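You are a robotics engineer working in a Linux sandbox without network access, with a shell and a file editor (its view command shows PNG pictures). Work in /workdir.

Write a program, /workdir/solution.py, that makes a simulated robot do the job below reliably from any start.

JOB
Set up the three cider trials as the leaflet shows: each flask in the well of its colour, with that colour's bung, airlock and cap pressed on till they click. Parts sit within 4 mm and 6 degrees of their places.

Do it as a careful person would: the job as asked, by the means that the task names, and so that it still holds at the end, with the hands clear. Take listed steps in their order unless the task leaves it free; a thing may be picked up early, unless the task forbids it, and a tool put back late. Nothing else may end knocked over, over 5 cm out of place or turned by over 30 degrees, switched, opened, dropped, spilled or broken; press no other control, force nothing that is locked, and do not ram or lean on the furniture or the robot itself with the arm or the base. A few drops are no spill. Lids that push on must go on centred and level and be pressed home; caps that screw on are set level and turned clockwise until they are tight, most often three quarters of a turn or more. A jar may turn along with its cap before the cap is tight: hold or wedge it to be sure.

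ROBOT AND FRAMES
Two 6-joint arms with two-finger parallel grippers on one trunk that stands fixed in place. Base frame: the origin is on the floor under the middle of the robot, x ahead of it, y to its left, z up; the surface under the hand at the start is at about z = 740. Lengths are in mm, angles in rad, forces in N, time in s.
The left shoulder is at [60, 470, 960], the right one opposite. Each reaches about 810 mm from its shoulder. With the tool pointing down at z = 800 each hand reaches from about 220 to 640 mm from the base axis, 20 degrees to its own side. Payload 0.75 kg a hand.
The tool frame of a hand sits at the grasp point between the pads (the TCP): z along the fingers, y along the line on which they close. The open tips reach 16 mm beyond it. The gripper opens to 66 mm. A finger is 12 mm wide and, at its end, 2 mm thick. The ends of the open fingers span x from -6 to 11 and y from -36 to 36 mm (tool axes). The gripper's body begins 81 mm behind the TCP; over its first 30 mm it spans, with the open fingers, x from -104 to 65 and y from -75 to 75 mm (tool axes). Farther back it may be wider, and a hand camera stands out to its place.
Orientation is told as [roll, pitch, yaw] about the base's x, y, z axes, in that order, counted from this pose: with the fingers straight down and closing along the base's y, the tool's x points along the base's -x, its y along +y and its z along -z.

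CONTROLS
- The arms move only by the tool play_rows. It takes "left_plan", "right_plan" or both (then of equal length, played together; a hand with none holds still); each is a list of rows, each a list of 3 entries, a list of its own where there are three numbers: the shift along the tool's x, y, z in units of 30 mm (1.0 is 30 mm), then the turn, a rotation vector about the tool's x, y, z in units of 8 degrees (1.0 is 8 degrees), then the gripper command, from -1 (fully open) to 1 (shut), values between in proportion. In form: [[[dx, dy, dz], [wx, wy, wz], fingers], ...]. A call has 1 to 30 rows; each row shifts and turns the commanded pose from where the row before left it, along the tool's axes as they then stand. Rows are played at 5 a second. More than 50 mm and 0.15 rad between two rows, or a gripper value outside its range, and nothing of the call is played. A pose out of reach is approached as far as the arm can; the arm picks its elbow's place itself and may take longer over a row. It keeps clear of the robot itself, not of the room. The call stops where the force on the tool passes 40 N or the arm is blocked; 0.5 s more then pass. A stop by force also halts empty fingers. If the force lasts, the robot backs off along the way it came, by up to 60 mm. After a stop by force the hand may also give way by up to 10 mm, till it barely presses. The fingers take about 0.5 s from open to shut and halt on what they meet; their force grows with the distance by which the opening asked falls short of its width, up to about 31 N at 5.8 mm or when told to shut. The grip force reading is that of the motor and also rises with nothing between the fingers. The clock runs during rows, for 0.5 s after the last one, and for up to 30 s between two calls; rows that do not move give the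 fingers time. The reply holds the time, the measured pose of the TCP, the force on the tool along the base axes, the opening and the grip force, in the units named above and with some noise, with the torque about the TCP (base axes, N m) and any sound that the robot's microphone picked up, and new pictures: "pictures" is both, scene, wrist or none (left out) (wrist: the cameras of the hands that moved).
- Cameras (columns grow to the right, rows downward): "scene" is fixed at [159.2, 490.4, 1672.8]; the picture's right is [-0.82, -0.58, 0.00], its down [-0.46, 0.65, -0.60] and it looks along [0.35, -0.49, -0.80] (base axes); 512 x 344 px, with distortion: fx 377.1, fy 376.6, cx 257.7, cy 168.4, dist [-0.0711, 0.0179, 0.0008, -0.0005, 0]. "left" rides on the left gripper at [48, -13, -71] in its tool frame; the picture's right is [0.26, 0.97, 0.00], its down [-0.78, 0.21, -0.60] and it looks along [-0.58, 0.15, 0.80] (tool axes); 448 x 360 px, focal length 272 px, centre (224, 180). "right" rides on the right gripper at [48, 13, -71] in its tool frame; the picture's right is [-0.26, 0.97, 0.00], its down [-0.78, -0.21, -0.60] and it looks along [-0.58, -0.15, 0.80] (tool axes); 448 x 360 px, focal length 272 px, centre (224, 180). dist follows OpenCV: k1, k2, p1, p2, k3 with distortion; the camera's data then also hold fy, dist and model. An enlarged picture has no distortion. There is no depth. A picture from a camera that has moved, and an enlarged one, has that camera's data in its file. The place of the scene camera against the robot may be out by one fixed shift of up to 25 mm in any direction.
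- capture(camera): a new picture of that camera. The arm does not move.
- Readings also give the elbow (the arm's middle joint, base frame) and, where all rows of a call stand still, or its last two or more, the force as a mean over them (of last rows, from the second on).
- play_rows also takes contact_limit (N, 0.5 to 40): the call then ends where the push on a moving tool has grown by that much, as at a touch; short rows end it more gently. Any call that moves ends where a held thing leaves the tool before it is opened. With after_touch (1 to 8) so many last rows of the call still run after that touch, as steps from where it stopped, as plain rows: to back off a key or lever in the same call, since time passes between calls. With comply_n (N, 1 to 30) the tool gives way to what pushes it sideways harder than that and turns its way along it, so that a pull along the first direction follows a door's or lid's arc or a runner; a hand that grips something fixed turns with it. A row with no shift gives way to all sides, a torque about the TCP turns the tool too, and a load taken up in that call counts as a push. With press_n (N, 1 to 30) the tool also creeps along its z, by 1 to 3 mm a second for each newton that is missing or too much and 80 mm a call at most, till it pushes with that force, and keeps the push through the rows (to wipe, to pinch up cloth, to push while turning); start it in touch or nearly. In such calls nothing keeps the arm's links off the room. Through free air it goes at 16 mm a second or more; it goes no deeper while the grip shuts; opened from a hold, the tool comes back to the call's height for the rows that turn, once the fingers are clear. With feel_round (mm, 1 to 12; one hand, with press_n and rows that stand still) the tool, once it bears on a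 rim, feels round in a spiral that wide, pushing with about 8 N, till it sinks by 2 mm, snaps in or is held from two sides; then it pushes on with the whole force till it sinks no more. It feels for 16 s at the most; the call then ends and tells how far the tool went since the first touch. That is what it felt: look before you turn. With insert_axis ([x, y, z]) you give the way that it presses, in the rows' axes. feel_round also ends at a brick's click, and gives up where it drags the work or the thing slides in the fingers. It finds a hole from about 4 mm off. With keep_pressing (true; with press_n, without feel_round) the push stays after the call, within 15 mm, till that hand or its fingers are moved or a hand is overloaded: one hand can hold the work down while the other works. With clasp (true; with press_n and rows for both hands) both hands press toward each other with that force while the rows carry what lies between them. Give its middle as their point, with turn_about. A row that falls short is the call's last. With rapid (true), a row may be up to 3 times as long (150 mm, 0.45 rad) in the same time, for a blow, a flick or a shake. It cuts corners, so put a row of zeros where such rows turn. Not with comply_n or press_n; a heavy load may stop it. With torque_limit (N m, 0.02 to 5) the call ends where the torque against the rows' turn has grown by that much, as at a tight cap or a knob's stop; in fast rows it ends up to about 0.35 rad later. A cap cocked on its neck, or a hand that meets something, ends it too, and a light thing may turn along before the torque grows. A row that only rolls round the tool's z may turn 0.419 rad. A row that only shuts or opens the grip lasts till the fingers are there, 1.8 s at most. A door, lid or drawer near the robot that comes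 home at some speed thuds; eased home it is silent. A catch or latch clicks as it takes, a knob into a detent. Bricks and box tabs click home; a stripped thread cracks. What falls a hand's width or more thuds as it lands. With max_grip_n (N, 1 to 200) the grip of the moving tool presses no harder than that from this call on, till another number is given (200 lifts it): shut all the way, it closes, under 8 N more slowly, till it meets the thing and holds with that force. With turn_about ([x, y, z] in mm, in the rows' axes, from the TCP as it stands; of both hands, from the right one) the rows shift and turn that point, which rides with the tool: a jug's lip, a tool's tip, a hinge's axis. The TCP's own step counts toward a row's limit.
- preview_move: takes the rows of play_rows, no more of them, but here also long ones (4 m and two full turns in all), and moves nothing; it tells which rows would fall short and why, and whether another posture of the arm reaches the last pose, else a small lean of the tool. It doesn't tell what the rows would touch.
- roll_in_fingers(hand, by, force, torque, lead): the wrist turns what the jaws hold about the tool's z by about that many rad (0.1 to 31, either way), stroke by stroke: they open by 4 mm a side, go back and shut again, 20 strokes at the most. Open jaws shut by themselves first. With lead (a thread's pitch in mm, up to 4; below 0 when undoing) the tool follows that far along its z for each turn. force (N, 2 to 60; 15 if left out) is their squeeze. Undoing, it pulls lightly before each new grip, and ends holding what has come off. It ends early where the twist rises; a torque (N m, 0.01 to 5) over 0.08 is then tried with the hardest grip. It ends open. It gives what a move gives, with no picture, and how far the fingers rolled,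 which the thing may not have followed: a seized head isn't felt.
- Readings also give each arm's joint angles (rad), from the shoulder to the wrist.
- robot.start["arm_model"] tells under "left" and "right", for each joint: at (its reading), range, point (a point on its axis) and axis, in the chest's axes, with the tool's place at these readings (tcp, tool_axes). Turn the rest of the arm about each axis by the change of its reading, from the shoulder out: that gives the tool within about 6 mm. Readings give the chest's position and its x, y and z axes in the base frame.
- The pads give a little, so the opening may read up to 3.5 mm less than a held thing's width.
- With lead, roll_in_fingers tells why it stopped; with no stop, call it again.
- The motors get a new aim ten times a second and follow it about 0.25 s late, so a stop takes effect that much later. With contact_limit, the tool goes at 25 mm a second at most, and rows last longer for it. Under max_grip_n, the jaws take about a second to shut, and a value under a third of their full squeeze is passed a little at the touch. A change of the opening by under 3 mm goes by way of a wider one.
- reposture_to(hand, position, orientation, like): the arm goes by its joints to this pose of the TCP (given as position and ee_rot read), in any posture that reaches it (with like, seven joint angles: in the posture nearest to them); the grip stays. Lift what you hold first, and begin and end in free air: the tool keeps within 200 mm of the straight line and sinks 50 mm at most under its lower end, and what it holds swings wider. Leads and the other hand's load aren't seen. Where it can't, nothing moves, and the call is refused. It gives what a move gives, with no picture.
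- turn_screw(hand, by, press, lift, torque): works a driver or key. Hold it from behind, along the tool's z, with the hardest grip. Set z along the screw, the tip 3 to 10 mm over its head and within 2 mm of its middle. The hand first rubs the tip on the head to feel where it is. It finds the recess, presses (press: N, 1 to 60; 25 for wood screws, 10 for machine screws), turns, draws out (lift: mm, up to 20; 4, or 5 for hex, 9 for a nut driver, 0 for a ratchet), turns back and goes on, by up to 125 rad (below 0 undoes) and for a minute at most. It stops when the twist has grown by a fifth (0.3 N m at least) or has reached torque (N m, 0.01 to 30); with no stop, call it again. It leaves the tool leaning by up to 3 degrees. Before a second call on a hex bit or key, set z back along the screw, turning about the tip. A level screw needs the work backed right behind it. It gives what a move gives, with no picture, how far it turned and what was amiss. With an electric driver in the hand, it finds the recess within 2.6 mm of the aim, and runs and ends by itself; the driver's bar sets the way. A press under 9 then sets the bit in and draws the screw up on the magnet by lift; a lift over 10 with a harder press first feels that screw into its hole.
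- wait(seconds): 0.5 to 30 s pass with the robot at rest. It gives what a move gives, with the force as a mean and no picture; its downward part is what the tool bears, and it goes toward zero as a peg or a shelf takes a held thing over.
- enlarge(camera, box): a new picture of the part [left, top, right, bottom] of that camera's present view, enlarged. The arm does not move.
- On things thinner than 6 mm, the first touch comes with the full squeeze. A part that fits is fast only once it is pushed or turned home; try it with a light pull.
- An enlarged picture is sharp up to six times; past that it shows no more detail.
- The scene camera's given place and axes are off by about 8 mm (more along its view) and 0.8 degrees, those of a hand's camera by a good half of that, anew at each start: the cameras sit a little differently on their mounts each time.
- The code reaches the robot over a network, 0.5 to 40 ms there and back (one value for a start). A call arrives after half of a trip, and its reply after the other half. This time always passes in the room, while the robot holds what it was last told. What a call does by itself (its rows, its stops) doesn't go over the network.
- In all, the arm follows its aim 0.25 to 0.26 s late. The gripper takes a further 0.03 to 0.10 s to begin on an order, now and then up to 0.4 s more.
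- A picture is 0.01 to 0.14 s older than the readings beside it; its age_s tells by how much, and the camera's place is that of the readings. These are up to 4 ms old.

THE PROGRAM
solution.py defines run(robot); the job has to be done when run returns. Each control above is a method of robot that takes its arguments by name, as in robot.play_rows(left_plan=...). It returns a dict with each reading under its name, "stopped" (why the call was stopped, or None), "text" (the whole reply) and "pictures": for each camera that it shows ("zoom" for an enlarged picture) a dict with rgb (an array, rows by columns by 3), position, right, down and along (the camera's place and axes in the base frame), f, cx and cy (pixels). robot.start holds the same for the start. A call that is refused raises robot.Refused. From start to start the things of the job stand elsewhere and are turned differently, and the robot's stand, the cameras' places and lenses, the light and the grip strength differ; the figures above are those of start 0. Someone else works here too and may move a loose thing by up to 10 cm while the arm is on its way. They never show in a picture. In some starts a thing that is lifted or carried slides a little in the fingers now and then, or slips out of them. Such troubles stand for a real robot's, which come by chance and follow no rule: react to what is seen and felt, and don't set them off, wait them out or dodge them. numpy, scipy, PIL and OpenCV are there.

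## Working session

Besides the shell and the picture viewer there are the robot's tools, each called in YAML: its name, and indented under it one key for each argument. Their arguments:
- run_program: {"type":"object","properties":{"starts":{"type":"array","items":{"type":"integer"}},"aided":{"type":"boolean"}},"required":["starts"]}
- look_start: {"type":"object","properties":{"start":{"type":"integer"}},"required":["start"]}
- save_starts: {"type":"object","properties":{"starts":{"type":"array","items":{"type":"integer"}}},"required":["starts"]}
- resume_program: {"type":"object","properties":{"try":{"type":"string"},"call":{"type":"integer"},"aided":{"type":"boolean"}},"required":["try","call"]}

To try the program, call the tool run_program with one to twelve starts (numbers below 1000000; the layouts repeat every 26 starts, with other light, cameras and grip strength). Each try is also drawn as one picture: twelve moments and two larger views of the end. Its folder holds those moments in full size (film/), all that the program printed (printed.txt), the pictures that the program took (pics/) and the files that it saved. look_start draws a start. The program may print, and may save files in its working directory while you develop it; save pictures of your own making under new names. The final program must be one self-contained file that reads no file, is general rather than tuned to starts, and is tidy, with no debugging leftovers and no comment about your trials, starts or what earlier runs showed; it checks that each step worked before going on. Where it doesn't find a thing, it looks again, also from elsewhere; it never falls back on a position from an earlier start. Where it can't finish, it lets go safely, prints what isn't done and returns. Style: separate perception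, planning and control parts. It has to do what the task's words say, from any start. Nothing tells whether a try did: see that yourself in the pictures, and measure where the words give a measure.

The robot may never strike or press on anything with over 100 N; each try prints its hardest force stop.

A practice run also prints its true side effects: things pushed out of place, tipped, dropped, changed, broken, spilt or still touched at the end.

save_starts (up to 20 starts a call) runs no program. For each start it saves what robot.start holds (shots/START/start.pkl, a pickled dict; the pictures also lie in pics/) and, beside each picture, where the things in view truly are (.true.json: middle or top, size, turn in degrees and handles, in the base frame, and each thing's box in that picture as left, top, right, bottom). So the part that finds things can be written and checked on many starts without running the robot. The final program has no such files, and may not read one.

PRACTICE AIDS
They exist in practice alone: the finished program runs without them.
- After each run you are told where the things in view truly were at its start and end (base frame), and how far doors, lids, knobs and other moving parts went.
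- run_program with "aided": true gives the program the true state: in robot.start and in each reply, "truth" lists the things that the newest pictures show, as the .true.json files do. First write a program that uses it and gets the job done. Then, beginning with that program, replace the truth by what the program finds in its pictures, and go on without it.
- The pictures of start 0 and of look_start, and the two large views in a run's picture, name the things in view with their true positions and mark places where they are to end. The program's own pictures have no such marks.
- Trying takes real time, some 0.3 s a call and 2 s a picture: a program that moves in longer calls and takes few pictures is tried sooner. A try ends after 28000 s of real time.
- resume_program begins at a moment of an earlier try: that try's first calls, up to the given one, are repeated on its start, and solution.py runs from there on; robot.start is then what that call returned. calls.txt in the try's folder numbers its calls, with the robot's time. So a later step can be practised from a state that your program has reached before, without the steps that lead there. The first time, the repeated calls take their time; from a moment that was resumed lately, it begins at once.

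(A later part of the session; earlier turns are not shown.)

run_program:
  starts: [47,42,29,31,33,34,39,43,49,32,36,73]
  aided: true

```text
start 47: the program ran to its end; ended at 807 s after 545 calls; force stops 0; side effects: none; picture: runs/027_start47/film.png
truly, at the start (base frame, mm): sweet cider flask middle [558.0, -350.0, 805.0], turned -26.0 degrees; sharp cider flask middle [298.0, -50.0, 805.0], turned 21.0 degrees; bitter cider flask middle [607.0, -216.0, 805.0], turned 109.0 degrees; red bung middle [329.0, 85.0, 754.0], turned -24.0 degrees; red airlock middle [355.0, 114.0, 756.0], turned 71.0 degrees; red cap middle [483.0, 296.0, 748.0], turned 19.0 degrees; green bung middle [691.0, 429.0, 754.0], turned 107.0 degrees; green airlock middle [372.0, 298.0, 756.0], turned -106.0 degrees; green cap middle [703.0, 322.0, 748.0], turned 32.0 degrees; blue bung middle [522.0, 414.0, 754.0], turned 6.0 degrees; blue airlock middle [493.0, 512.0, 756.0], turned 12.0 degrees; blue cap middle [637.0, 78.0, 748.0], turned -80.0 degrees; airlock stand middle [595.0, 285.0, 750.0], turned -90.0 degrees
truly, at the end (base frame, mm): sweet cider flask middle [494.0, 109.0, 815.0], turned 45.0 degrees; sharp cider flask middle [496.0, 0.0, 815.0], turned 40.0 degrees; bitter cider flask middle [495.0, -109.0, 815.0], turned 128.0 degrees; red bung middle [494.0, 109.0, 881.0], turned 39.0 degrees; red airlock middle [494.0, 109.0, 919.0], turned -64.0 degrees; red cap middle [494.0, 109.0, 955.0], turned -5.0 degrees; green bung middle [496.0, 0.0, 881.0], turned 63.0 degrees; green airlock middle [496.0, 0.0, 919.0], turned 38.0 degrees; green cap middle [496.0, 0.0, 955.0], turned 2.0 degrees; blue bung middle [495.0, -109.0, 881.0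], turned 167.0 degrees; blue airlock middle [495.0, -109.0, 919.0], turned 39.0 degrees; blue cap middle [495.0, -109.0, 955.0], turned 140.0 degrees
The three trials are set up.
869s 546 calls; relay ga | relay bc | relay rf | 334:noclick green airlock | 454:noclick green cap

start 42: the program ran to its end; ended at 1142 s after 757 calls; force stops 0; side effects: tf airlock red on the floor; picture: runs/027_start42/film.png
truly, at the start (base frame, mm): sweet cider flask middle [304.0, -305.0, 805.0], turned 58.0 degrees; sharp cider flask middle [665.0, -594.0, 805.0], turned 86.0 degrees; bitter cider flask middle [410.0, -510.0, 805.0], turned 0.0 degrees; red bung middle [455.0, 233.0, 754.0], turned 163.0 degrees; red airlock middle [694.0, 100.0, 756.0], turned -22.0 degrees; red cap middle [380.0, -42.0, 748.0], turned 118.0 degrees; green bung middle [529.0, -13.0, 754.0], turned 28.0 degrees; green airlock middle [382.0, 59.0, 756.0], turned -12.0 degrees; green cap middle [320.0, -139.0, 748.0], turned -176.0 degrees; blue bung middle [294.0, 98.0, 754.0], turned 104.0 degrees; blue airlock middle [596.0, -56.0, 756.0], turned 152.0 degrees; blue cap middle [577.0, -193.0, 748.0], turned -97.0 degrees
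truly, at the end (base frame, mm): sweet cider flask middle [495.0, -90.0, 815.0], turned 68.0 degrees; sharp cider flask middle [494.0, -199.0, 815.0], turned 124.0 degrees; bitter cider flask middle [494.0, -310.0, 815.0], turned 29.0 degrees; red bung middle [495.0, -90.0, 881.0], turned -62.0 degrees; red cap middle [380.0, -42.0, 748.0], turned 118.0 degrees; green bung middle [494.0, -199.0, 881.0], turned 58.0 degrees; green airlock middle [494.0, -199.0, 919.0], turned 125.0 degrees; green cap middle [494.0, -199.0, 955.0], turned 163.0 degrees; blue bung middle [494.0, -310.0, 881.0], turned 58.0 degrees; blue airlock middle [494.0, -310.0, 919.0], turned 21.0 degrees; blue cap middle [494.0, -310.0, 955.0], turned -83.0 degrees
Not done: the red airlock is not in place; the red airlock is nowhere to be seen.
Not done: the red cap is not in place; what it goes on is not there.
1300s 758 calls; relay bc | relay gb | relay ba | relay ra | 394:the red airlock is nowhere to be seen | 438:the red airlock is nowhere to be seen | 479:the red airlock is nowhere to be seen | 519:the red airlock is nowhere to be seen | 561:the red airlock is nowhere to be seen | 602:the red airlock is nowhere to be seen | 645:the red airlock is nowhere to be seen

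start 29: the program ran to its end; ended at 808 s after 556 calls; force stops 0; side effects: none; picture: runs/027_start29/film.png
truly, at the start (base frame, mm): sweet cider flask middle [430.0, -224.0, 805.0], turned -102.0 degrees; sharp cider flask middle [570.0, -335.0, 805.0], turned -142.0 degrees; bitter cider flask middle [549.0, -156.0, 805.0], turned 26.0 degrees; red bung middle [314.0, 177.0, 754.0], turned 159.0 degrees; red airlock middle [315.0, 383.0, 756.0], turned 101.0 degrees; red cap middle [432.0, 571.0, 748.0], turned -124.0 degrees; green bung middle [752.0, 340.0, 754.0], turned -101.0 degrees; green airlock middle [617.0, 89.0, 756.0], turned 67.0 degrees; green cap middle [295.0, 281.0, 748.0], turned -60.0 degrees; blue bung middle [380.0, 463.0, 754.0], turned -92.0 degrees; blue airlock middle [501.0, 376.0, 756.0], turned 165.0 degrees; blue cap middle [340.0, 104.0, 748.0], turned 166.0 degrees; airlock stand middle [595.0, 385.0, 750.0], turned -90.0 degrees
truly, at the end (base frame, mm): sweet cider flask middle [496.0, 209.0, 815.0], turned -41.0 degrees; sharp cider flask middle [494.0, 100.0, 815.0], turned -158.0 degrees; bitter cider flask middle [494.0, -9.0, 815.0], turned 46.0 degrees; red bung middle [496.0, 209.0, 881.0], turned 178.0 degrees; red airlock middle [496.0, 209.0, 919.0], turned 42.0 degrees; red cap middle [496.0, 209.0, 955.0], turned -172.0 degrees; green bung middle [494.0, 100.0, 881.0], turned 113.0 degrees; green airlock middle [494.0, 100.0, 919.0], turned 132.0 degrees; green cap middle [494.0, 100.0, 955.0], turned -131.0 degrees; blue bung middle [494.0, -9.0, 881.0], turned 19.0 degrees; blue airlock middle [494.0, -9.0, 919.0], turned 39.0 degrees; blue cap middle [494.0, -9.0, 955.0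], turned 153.0 degrees; airlock stand middle [595.0, 385.0, 750.0], turned -90.0 degrees
The three trials are set up.
875s 557 calls; relay ga | relay gb | relay gf | 105:the green flask is not where it was | relay rf | 330:noclick blue bung

start 31: the program ran to its end; ended at 982 s after 656 calls; force stops 0; side effects: none; picture: runs/027_start31/film.png
truly, at the start (base frame, mm): sweet cider flask middle [463.0, -381.0, 805.0], turned 67.0 degrees; sharp cider flask middle [629.0, -411.0, 805.0], turned -160.0 degrees; bitter cider flask middle [590.0, -198.0, 805.0], turned -146.0 degrees; red bung middle [514.0, 130.0, 754.0], turned -106.0 degrees; red airlock middle [608.0, 42.0, 756.0], turned -65.0 degrees; red cap middle [241.0, -60.0, 748.0], turned 26.0 degrees; green bung middle [635.0, 313.0, 754.0], turned -108.0 degrees; green airlock middle [446.0, 107.0, 756.0], turned 21.0 degrees; green cap middle [612.0, -88.0, 748.0], turned 23.0 degrees; blue bung middle [382.0, 226.0, 754.0], turned -79.0 degrees; blue airlock middle [465.0, 210.0, 756.0], turned -175.0 degrees; blue cap middle [672.0, 179.0, 748.0], turned -177.0 degrees; airlock stand middle [595.0, 185.0, 750.0], turned -90.0 degrees
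truly, at the end (base frame, mm): bitter cider flask middle [494.0, -210.0, 815.0], turned -146.0 degrees; red airlock middle [494.0, 10.0, 919.0], turned 122.0 degrees; red cap middle [494.0, 10.0, 955.0], turned 122.0 degrees; green bung middle [494.0, -99.0, 881.0], turned -112.0 degrees; green airlock middle [494.0, -99.0, 919.0], turned 74.0 degrees; green cap middle [494.0, -99.0, 955.0], turned 104.0 degrees; blue bung middle [494.0, -210.0, 881.0], turned -128.0 degrees; blue airlock middle [494.0, -210.0, 919.0], turned 126.0 degrees; blue cap middle [494.0, -210.0, 955.0], turned 136.0 degrees
The three trials are set up.
1029s 657 calls; relay bb | relay ba | relay bc | relay ga | relay gc | relay ra | 358:noclick red bung | 431:the green airlock slipped out of the fingers

start 33: the program ran to its end; ended at 889 s after 552 calls; force stops 0; side effects: none; picture: runs/027_start33/film.png
truly, at the start (base frame, mm): sweet cider flask middle [375.0, -391.0, 805.0], turned 94.0 degrees; sharp cider flask middle [574.0, -529.0, 805.0], turned -79.0 degrees; bitter cider flask middle [580.0, -366.0, 805.0], turned -140.0 degrees; red bung middle [463.0, 144.0, 754.0], turned -26.0 degrees; red airlock middle [625.0, -13.0, 756.0], turned 121.0 degrees; red cap middle [480.0, 371.0, 748.0], turned 175.0 degrees; green bung middle [282.0, 91.0, 754.0], turned -9.0 degrees; green airlock middle [575.0, 81.0, 756.0], turned -90.0 degrees; green cap middle [690.0, 167.0, 748.0], turned 94.0 degrees; blue bung middle [527.0, 308.0, 754.0], turned -154.0 degrees; blue airlock middle [728.0, 307.0, 756.0], turned 25.0 degrees; blue cap middle [391.0, -132.0, 748.0], turned -130.0 degrees; airlock stand middle [595.0, 185.0, 750.0], turned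 -90.0 degrees
truly, at the end (base frame, mm): sweet cider flask middle [494.0, 9.0, 815.0], turned -29.0 degrees; sharp cider flask middle [494.0, -100.0, 815.0], turned -32.0 degrees; bitter cider flask middle [495.0, -209.0, 815.0], turned -116.0 degrees; red bung middle [494.0, 9.0, 881.0], turned -28.0 degrees; red airlock middle [494.0, 9.0, 919.0], turned 94.0 degrees; red cap middle [494.0, 9.0, 955.0], turned 97.0 degrees; green bung middle [494.0, -100.0, 881.0], turned -33.0 degrees; green airlock middle [494.0, -100.0, 919.0], turned 34.0 degrees; green cap middle [494.0, -100.0, 955.0], turned 31.0 degrees; blue bung middle [495.0, -209.0, 881.0], turned 137.0 degrees; blue airlock middle [495.0, -209.0, 919.0], turned 58.0 degrees; blue cap middle [495.0, -209.0, 955.0], turned -144.0 degrees
The three trials are set up.
966s 553 calls; relay bb | relay gc | relay ba | relay ra | relay ga

start 34: the program ran to its end; ended at 888 s after 608 calls; force stops 0; side effects: none; picture: runs/027_start34/film.png
truly, at the start (base frame, mm): sweet cider flask middle [408.0, -212.0, 805.0], turned 17.0 degrees; sharp cider flask middle [379.0, -49.0, 805.0], turned -144.0 degrees; bitter cider flask middle [659.0, 42.0, 805.0], turned -177.0 degrees; red bung middle [391.0, 399.0, 754.0], turned 87.0 degrees; red airlock middle [534.0, 497.0, 756.0], turned -31.0 degrees; red cap middle [597.0, 616.0, 748.0], turned 119.0 degrees; green bung middle [617.0, 184.0, 754.0], turned -109.0 degrees; green airlock middle [289.0, 434.0, 756.0], turned -168.0 degrees; green cap middle [420.0, 184.0, 748.0], turned 112.0 degrees; blue bung middle [713.0, 219.0, 754.0], turned -86.0 degrees; blue airlock middle [743.0, 498.0, 756.0], turned 56.0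 degrees; blue cap middle [511.0, 398.0, 748.0], turned -91.0 degrees; airlock stand middle [645.0, 435.0, 750.0], turned -90.0 degrees
truly, at the end (base frame, mm): sweet cider flask middle [543.0, 259.0, 815.0], turned 90.0 degrees; sharp cider flask middle [544.0, 151.0, 815.0], turned -117.0 degrees; bitter cider flask middle [544.0, 41.0, 815.0], turned 179.0 degrees; green bung middle [544.0, 151.0, 881.0], turned -147.0 degrees; green airlock middle [544.0, 151.0, 919.0], turned 43.0 degrees; green cap middle [544.0, 151.0, 955.0], turned 112.0 degrees; blue bung middle [544.0, 41.0, 881.0], turned -104.0 degrees; blue airlock middle [544.0, 41.0, 919.0], turned 100.0 degrees; blue cap middle [544.0, 41.0, 955.0], turned 34.0 degrees
The three trials are set up.
950s 609 calls; relay ba | relay gb | relay rf | 146:the red flask is not where it was | 403:the blue airlock slipped out of the fingers | 436:noclick blue airlock | 452:the right hand does not get where it is sent | relay ba

start 39: the program ran to its end; ended at 851 s after 578 calls; force stops 0; side effects: none; picture: runs/027_start39/film.png
truly, at the start (base frame, mm): sweet cider flask middle [413.0, -323.0, 805.0], turned 39.0 degrees; sharp cider flask middle [451.0, -552.0, 805.0], turned 89.0 degrees; bitter cider flask middle [556.0, -499.0, 805.0], turned -76.0 degrees; red bung middle [533.0, 110.0, 754.0], turned 128.0 degrees; red airlock middle [327.0, 72.0, 756.0], turned -146.0 degrees; red cap middle [476.0, 277.0, 748.0], turned 37.0 degrees; green bung middle [652.0, -138.0, 754.0], turned 64.0 degrees; green airlock middle [622.0, 242.0, 756.0], turned -48.0 degrees; green cap middle [417.0, -186.0, 748.0], turned -118.0 degrees; blue bung middle [449.0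, 59.0, 754.0], turned -179.0 degrees; blue airlock middle [400.0, -44.0, 756.0], turned 71.0 degrees; blue cap middle [347.0, -133.0, 748.0], turned 168.0 degrees; airlock stand middle [645.0, 85.0, 750.0], turned -90.0 degrees
truly, at the end (base frame, mm): sweet cider flask middle [544.0, -89.0, 815.0], turned 54.0 degrees; sharp cider flask middle [546.0, -199.0, 815.0], turned 132.0 degrees; bitter cider flask middle [544.0, -310.0, 815.0], turned -54.0 degrees; red bung middle [544.0, -89.0, 881.0], turned -164.0 degrees; red airlock middle [544.0, -89.0, 919.0], turned 132.0 degrees; red cap middle [544.0, -89.0, 955.0], turned 134.0 degrees; green bung middle [546.0, -199.0, 881.0], turned 97.0 degrees; green airlock middle [546.0, -199.0, 919.0], turned 163.0 degrees; green cap middle [546.0, -199.0, 955.0], turned -127.0 degrees; blue bung middle [544.0, -310.0, 881.0], turned 147.0 degrees; blue airlock middle [544.0, -310.0, 919.0], turned -8.0 degrees; blue cap middle [544.0, -310.0, 955.0], turned 134.0 degrees
The three trials are set up.
878s 579 calls; relay ra | relay ga | 81:the green bung is not where it was | relay gb | 135:noclick green flask | relay ga

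start 43: the program ran to its end; ended at 790 s after 532 calls; force stops 0; side effects: none; picture: runs/027_start43/film.png
truly, at the start (base frame, mm): sweet cider flask middle [461.0, -233.0, 805.0], turned -174.0 degrees; sharp cider flask middle [349.0, 17.0, 805.0], turned -72.0 degrees; bitter cider flask middle [754.0, -204.0, 805.0], turned 58.0 degrees; red bung middle [765.0, 382.0, 754.0], turned -157.0 degrees; red airlock middle [491.0, 381.0, 756.0], turned 31.0 degrees; red cap middle [309.0, 523.0, 748.0], turned -132.0 degrees; green bung middle [289.0, 220.0, 754.0], turned 43.0 degrees; green airlock middle [607.0, 568.0, 756.0], turned -170.0 degrees; green cap middle [513.0, 514.0, 748.0], turned 48.0 degrees; blue bung middle [596.0, 143.0, 754.0], turned 111.0 degrees; blue airlock middle [402.0, 205.0, 756.0], turned -3.0 degrees; blue cap middle [365.0, 439.0, 748.0], turned -122.0 degrees; airlock stand middle [595.0, 385.0, 750.0], turned -90.0 degrees
truly, at the end (base frame, mm): sweet cider flask middle [496.0, 209.0, 815.0], turned -105.0 degrees; sharp cider flask middle [495.0, 101.0, 815.0], turned -58.0 degrees; bitter cider flask middle [494.0, -11.0, 815.0], turned 70.0 degrees; red airlock middle [496.0, 209.0, 919.0], turned 57.0 degrees; green bung middle [495.0, 101.0, 881.0], turned 48.0 degrees; green airlock middle [495.0, 101.0, 919.0], turned 52.0 degrees; green cap middle [495.0, 101.0, 955.0], turned 5.0 degrees; blue bung middle [494.0, -11.0, 881.0], turned 51.0 degrees; blue airlock middle [494.0, -11.0, 919.0], turned 14.0 degrees; blue cap middle [494.0, -11.0, 955.0], turned 37.0 degrees; airlock stand middle [595.0, 385.0, 750.0], turned -90.0 degrees
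The three trials are set up.
845s 533 calls; relay bb | relay ra | relay ba | relay rf

start 49: the program ran to its end; ended at 771 s after 516 calls; force stops 0; side effects: none; picture: runs/027_start49/film.png
truly, at the start (base frame, mm): sweet cider flask middle [386.0, -253.0, 805.0], turned 99.0 degrees; sharp cider flask middle [550.0, -355.0, 805.0], turned 150.0 degrees; bitter cider flask middle [393.0, -136.0, 805.0], turned -165.0 degrees; red bung middle [284.0, 59.0, 754.0], turned -112.0 degrees; red airlock middle [375.0, 424.0, 756.0], turned -27.0 degrees; red cap middle [455.0, 248.0, 748.0], turned -136.0 degrees; green bung middle [524.0, 299.0, 754.0], turned -44.0 degrees; green airlock middle [635.0, -44.0, 756.0], turned -13.0 degrees; green cap middle [477.0, 431.0, 748.0], turned -154.0 degrees; blue bung middle [712.0, 273.0, 754.0], turned -171.0 degrees; blue airlock middle [223.0, 149.0, 756.0], turned 28.0 degrees; blue cap middle [370.0, -31.0, 748.0], turned -145.0 degrees; airlock stand middle [595.0, 285.0, 750.0], turned -90.0 degrees
truly, at the end (base frame, mm): sweet cider flask middle [495.0, 110.0, 815.0], turned 154.0 degrees; sharp cider flask middle [495.0, 0.0, 815.0], turned -59.0 degrees; bitter cider flask middle [494.0, -110.0, 815.0], turned -174.0 degrees; red bung middle [495.0, 110.0, 881.0], turned -89.0 degrees; red airlock middle [495.0, 110.0, 919.0], turned 52.0 degrees; red cap middle [495.0, 110.0, 955.0], turned -145.0 degrees; green bung middle [495.0, 0.0, 881.0], turned -41.0 degrees; green airlock middle [495.0, 0.0, 919.0], turned 21.0 degrees; green cap middle [495.0, 0.0, 955.0], turned 2.0 degrees; blue bung middle [494.0, -110.0, 881.0], turned 134.0 degrees; blue airlock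 middle [494.0, -110.0, 919.0], turned 141.0 degrees; blue cap middle [494.0, -110.0, 955.0], turned -161.0 degrees
The three trials are set up.
802s 517 calls; relay ga | 87:the green flask slipped out of the fingers | relay rf

start 32: the program ran to its end; ended at 832 s after 573 calls; force stops 0; side effects: none; picture: runs/027_start32/film.png
truly, at the start (base frame, mm): sweet cider flask middle [485.0, -373.0, 805.0], turned 107.0 degrees; sharp cider flask middle [649.0, -329.0, 805.0], turned 22.0 degrees; bitter cider flask middle [403.0, -116.0, 805.0], turned 129.0 degrees; red bung middle [426.0, -10.0, 754.0], turned 8.0 degrees; red airlock middle [552.0, 201.0, 756.0], turned 39.0 degrees; red cap middle [535.0, 258.0, 748.0], turned -11.0 degrees; green bung middle [456.0, 216.0, 754.0], turned 2.0 degrees; green airlock middle [668.0, -43.0, 756.0], turned -61.0 degrees; green cap middle [473.0, 369.0, 748.0], turned -97.0 degrees; blue bung middle [334.0, 15.0, 754.0], turned -76.0 degrees; blue airlock middle [368.0, 252.0, 756.0], turned -67.0 degrees; blue cap middle [660.0, 422.0, 748.0], turned 43.0 degrees; airlock stand middle [645.0, 235.0, 750.0], turned -90.0 degrees
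truly, at the end (base frame, mm): sweet cider flask middle [544.0, 61.0, 815.0], turned 170.0 degrees; sharp cider flask middle [544.0, -51.0, 815.0], turned 44.0 degrees; bitter cider flask middle [544.0, -161.0, 815.0], turned 104.0 degrees; red airlock middle [544.0, 61.0, 919.0], turned -84.0 degrees; red cap middle [544.0, 61.0, 955.0], turned -51.0 degrees; green bung middle [544.0, -51.0, 881.0], turned 126.0 degrees; green airlock middle [544.0, -51.0, 919.0], turned 115.0 degrees; green cap middle [544.0, -51.0, 955.0], turned 30.0 degrees; blue bung middle [544.0, -161.0, 881.0], turned -109.0 degrees; blue airlock middle [544.0, -161.0, 919.0], turned 114.0 degrees; blue cap middle [544.0, -161.0, 955.0], turned -38.0 degrees
The three trials are set up.
876s 574 calls; relay bc | relay ba | relay ga | relay rf | 222:the right hand does not get where it is sent | relay bf

start 36: the program ran to its end; ended at 799 s after 529 calls; force stops 0; side effects: none; picture: runs/027_start36/film.png
truly, at the start (base frame, mm): sweet cider flask middle [539.0, -274.0, 805.0], turned 52.0 degrees; sharp cider flask middle [487.0, -404.0, 805.0], turned -147.0 degrees; bitter cider flask middle [330.0, -98.0, 805.0], turned 150.0 degrees; red bung middle [402.0, 422.0, 754.0], turned 120.0 degrees; red airlock middle [617.0, -102.0, 756.0], turned 53.0 degrees; red cap middle [511.0, 265.0, 748.0], turned -167.0 degrees; green bung middle [590.0, 128.0, 754.0], turned -174.0 degrees; green airlock middle [463.0, 414.0, 756.0], turned 170.0 degrees; green cap middle [233.0, 46.0, 748.0], turned 61.0 degrees; blue bung middle [400.0, 238.0, 754.0], turned 59.0 degrees; blue airlock middle [712.0, 287.0, 756.0], turned 86.0 degrees; blue cap middle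 [683.0, 391.0, 748.0], turned 54.0 degrees; airlock stand middle [595.0, 285.0, 750.0], turned -90.0 degrees
truly, at the end (base frame, mm): sweet cider flask middle [494.0, 109.0, 815.0], turned 108.0 degrees; sharp cider flask middle [495.0, 1.0, 815.0], turned -131.0 degrees; bitter cider flask middle [494.0, -109.0, 815.0], turned 133.0 degrees; red bung middle [494.0, 109.0, 881.0], turned 83.0 degrees; red airlock middle [494.0, 109.0, 919.0], turned 139.0 degrees; green bung middle [495.0, 1.0, 881.0], turned -124.0 degrees; green airlock middle [495.0, 1.0, 919.0], turned 27.0 degrees; green cap middle [495.0, 1.0, 955.0], turned -32.0 degrees; blue bung middle [494.0, -109.0, 881.0], turned -179.0 degrees; blue airlock middle [494.0, -109.0, 919.0], turned 55.0 degrees; blue cap middle [494.0, -109.0, 955.0], turned 68.0 degrees
The three trials are set up.
818s 530 calls; relay ba | relay ra | relay rf | 298:noclick blue bung

start 73: the program ran to its end; ended at 669 s after 441 calls; force stops 0; side effects: none; picture: runs/027_start73/film.png
truly, at the start (base frame, mm): sweet cider flask middle [558.0, -350.0, 805.0], turned -26.0 degrees; sharp cider flask middle [298.0, -50.0, 805.0], turned 21.0 degrees; bitter cider flask middle [607.0, -216.0, 805.0], turned 109.0 degrees; red bung middle [329.0, 85.0, 754.0], turned -24.0 degrees; red airlock middle [355.0, 114.0, 756.0], turned 71.0 degrees; red cap middle [483.0, 296.0, 748.0], turned 19.0 degrees; green bung middle [692.0, 429.0, 754.0], turned 107.0 degrees; green airlock middle [372.0, 298.0, 756.0], turned -106.0 degrees; green cap middle [703.0, 322.0, 748.0], turned 32.0 degrees; blue bung middle [522.0, 414.0, 754.0], turned 6.0 degrees; blue airlock middle [494.0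, 512.0, 756.0], turned 12.0 degrees; blue cap middle [637.0, 77.0, 748.0], turned -80.0 degrees; airlock stand middle [595.0, 285.0, 750.0], turned -90.0 degrees
truly, at the end (base frame, mm): sweet cider flask middle [494.0, 110.0, 815.0], turned 47.0 degrees; sharp cider flask middle [494.0, 1.0, 815.0], turned 40.0 degrees; bitter cider flask middle [494.0, -110.0, 815.0], turned 119.0 degrees; red bung middle [494.0, 110.0, 881.0], turned 38.0 degrees; red airlock middle [494.0, 110.0, 919.0], turned -63.0 degrees; red cap middle [494.0, 110.0, 955.0], turned -1.0 degrees; green airlock middle [494.0, 1.0, 919.0], turned 36.0 degrees; green cap middle [494.0, 1.0, 955.0], turned -2.0 degrees; blue bung middle [544.0, 207.0, 755.0], turned 19.0 degrees; blue airlock middle [494.0, 512.0, 756.0], turned 12.0 degrees; blue cap middle [363.0, 30.0, 748.0], turned 154.0 degrees
Not done: the blue bung is not in place; no hand can bring the blue bung to its place.
Not done: the blue airlock is not in place; what it goes on is not there.
Not done: the blue cap is not in place; what it goes on is not there.
722s 442 calls; relay ga | relay bc | relay rf | 295:the blue bung slipped out of the fingers | 299:no hand can bring the blue bung to its place | 299:no hand can bring the blue bung to its place | 299:no hand can bring the blue bung to its place | 299:no hand can bring the blue bung to its place | 299:no hand can bring the blue bung to its place | 299:no hand can bring the blue bung to its place
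```

```bash
cd /workdir; wc -l src/*.py; ls runs | tail -15; grep -n "red airlock" runs/027_start42/notes.txt | head -40; cat runs/027_start42/printed.txt | tail -30
```

```text
   376 src/a_geometry.py
   465 src/b_perception.py
   530 src/c_world.py
   587 src/d_planning.py
   232 src/e_control.py
   270 src/f_skills.py
   107 src/g_job.py
  2567 total
025_start3
025_start7
026_start3
027_start29
027_start31
027_start32
027_start33
027_start34
027_start36
027_start39
027_start42
027_start43
027_start47
027_start49
027_start73
90:=== forward red airlock t=264s
94:[100] close left red airlock=True  red airlock: est-true [-3.2  -3.98 -0.49] tilt est 89.5 true 90 over seat [ 214.98  222.76 -125.4 ] true rel [ 239. -133.    2.] est rel [ 236.82 -136.58    0.9 ]
95:take red airlock left cost 6.96 widths [ 7.6  13.13] sq False q [-0.45  1.19  0.79 -0.42  0.34 -1.04] open 25 at [705. 131. 755.] z [ 0.61 -0.45 -0.66]
102:set_down red airlock at [420. 470. 756.]
369:=== install red airlock t=602s
373:[352] close left red airlock=False  
410:[394] SETBACK in install: the red airlock is nowhere to be seen
411:=== install red airlock t=689s
449:[438] SETBACK in install: the red airlock is nowhere to be seen
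450:=== install red airlock t=776s
488:[479] SETBACK in install: the red airlock is nowhere to be seen
489:=== install red airlock t=846s
525:[519] SETBACK in install: the red airlock is nowhere to be seen
526:=== install red airlock t=921s
564:[561] SETBACK in install: the red airlock is nowhere to be seen
565:=== install red airlock t=996s
602:[602] SETBACK in install: the red airlock is nowhere to be seen
603:=== install red airlock t=1064s
641:[645] SETBACK in install: the red airlock is nowhere to be seen
761:END 1300s cpu 257s 758 calls; relay bc | relay gb | relay ba | relay ra | 394:the red airlock is nowhere to be seen | 438:the red airlock is nowhere to be seen | 479:the red airlock is nowhere to be seen | 519:the red airlock is nowhere to be seen | 561:the red airlock is nowhere to be seen | 602:the red airlock is nowhere to be seen | 645:the red airlock is nowhere to be seen
Not done: the red airlock is not in place; the red airlock is nowhere to be seen.
Not done: the red cap is not in place; what it goes on is not there.
1300s 758 calls; relay bc | relay gb | relay ba | relay ra | 394:the red airlock is nowhere to be seen | 438:the red airlock is nowhere to be seen | 479:the red airlock is nowhere to be seen | 519:the red airlock is nowhere to be seen | 561:the red airlock is nowhere to be seen | 602:the red airlock is nowhere to be seen | 645:the red airlock is nowhere to be seen
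```

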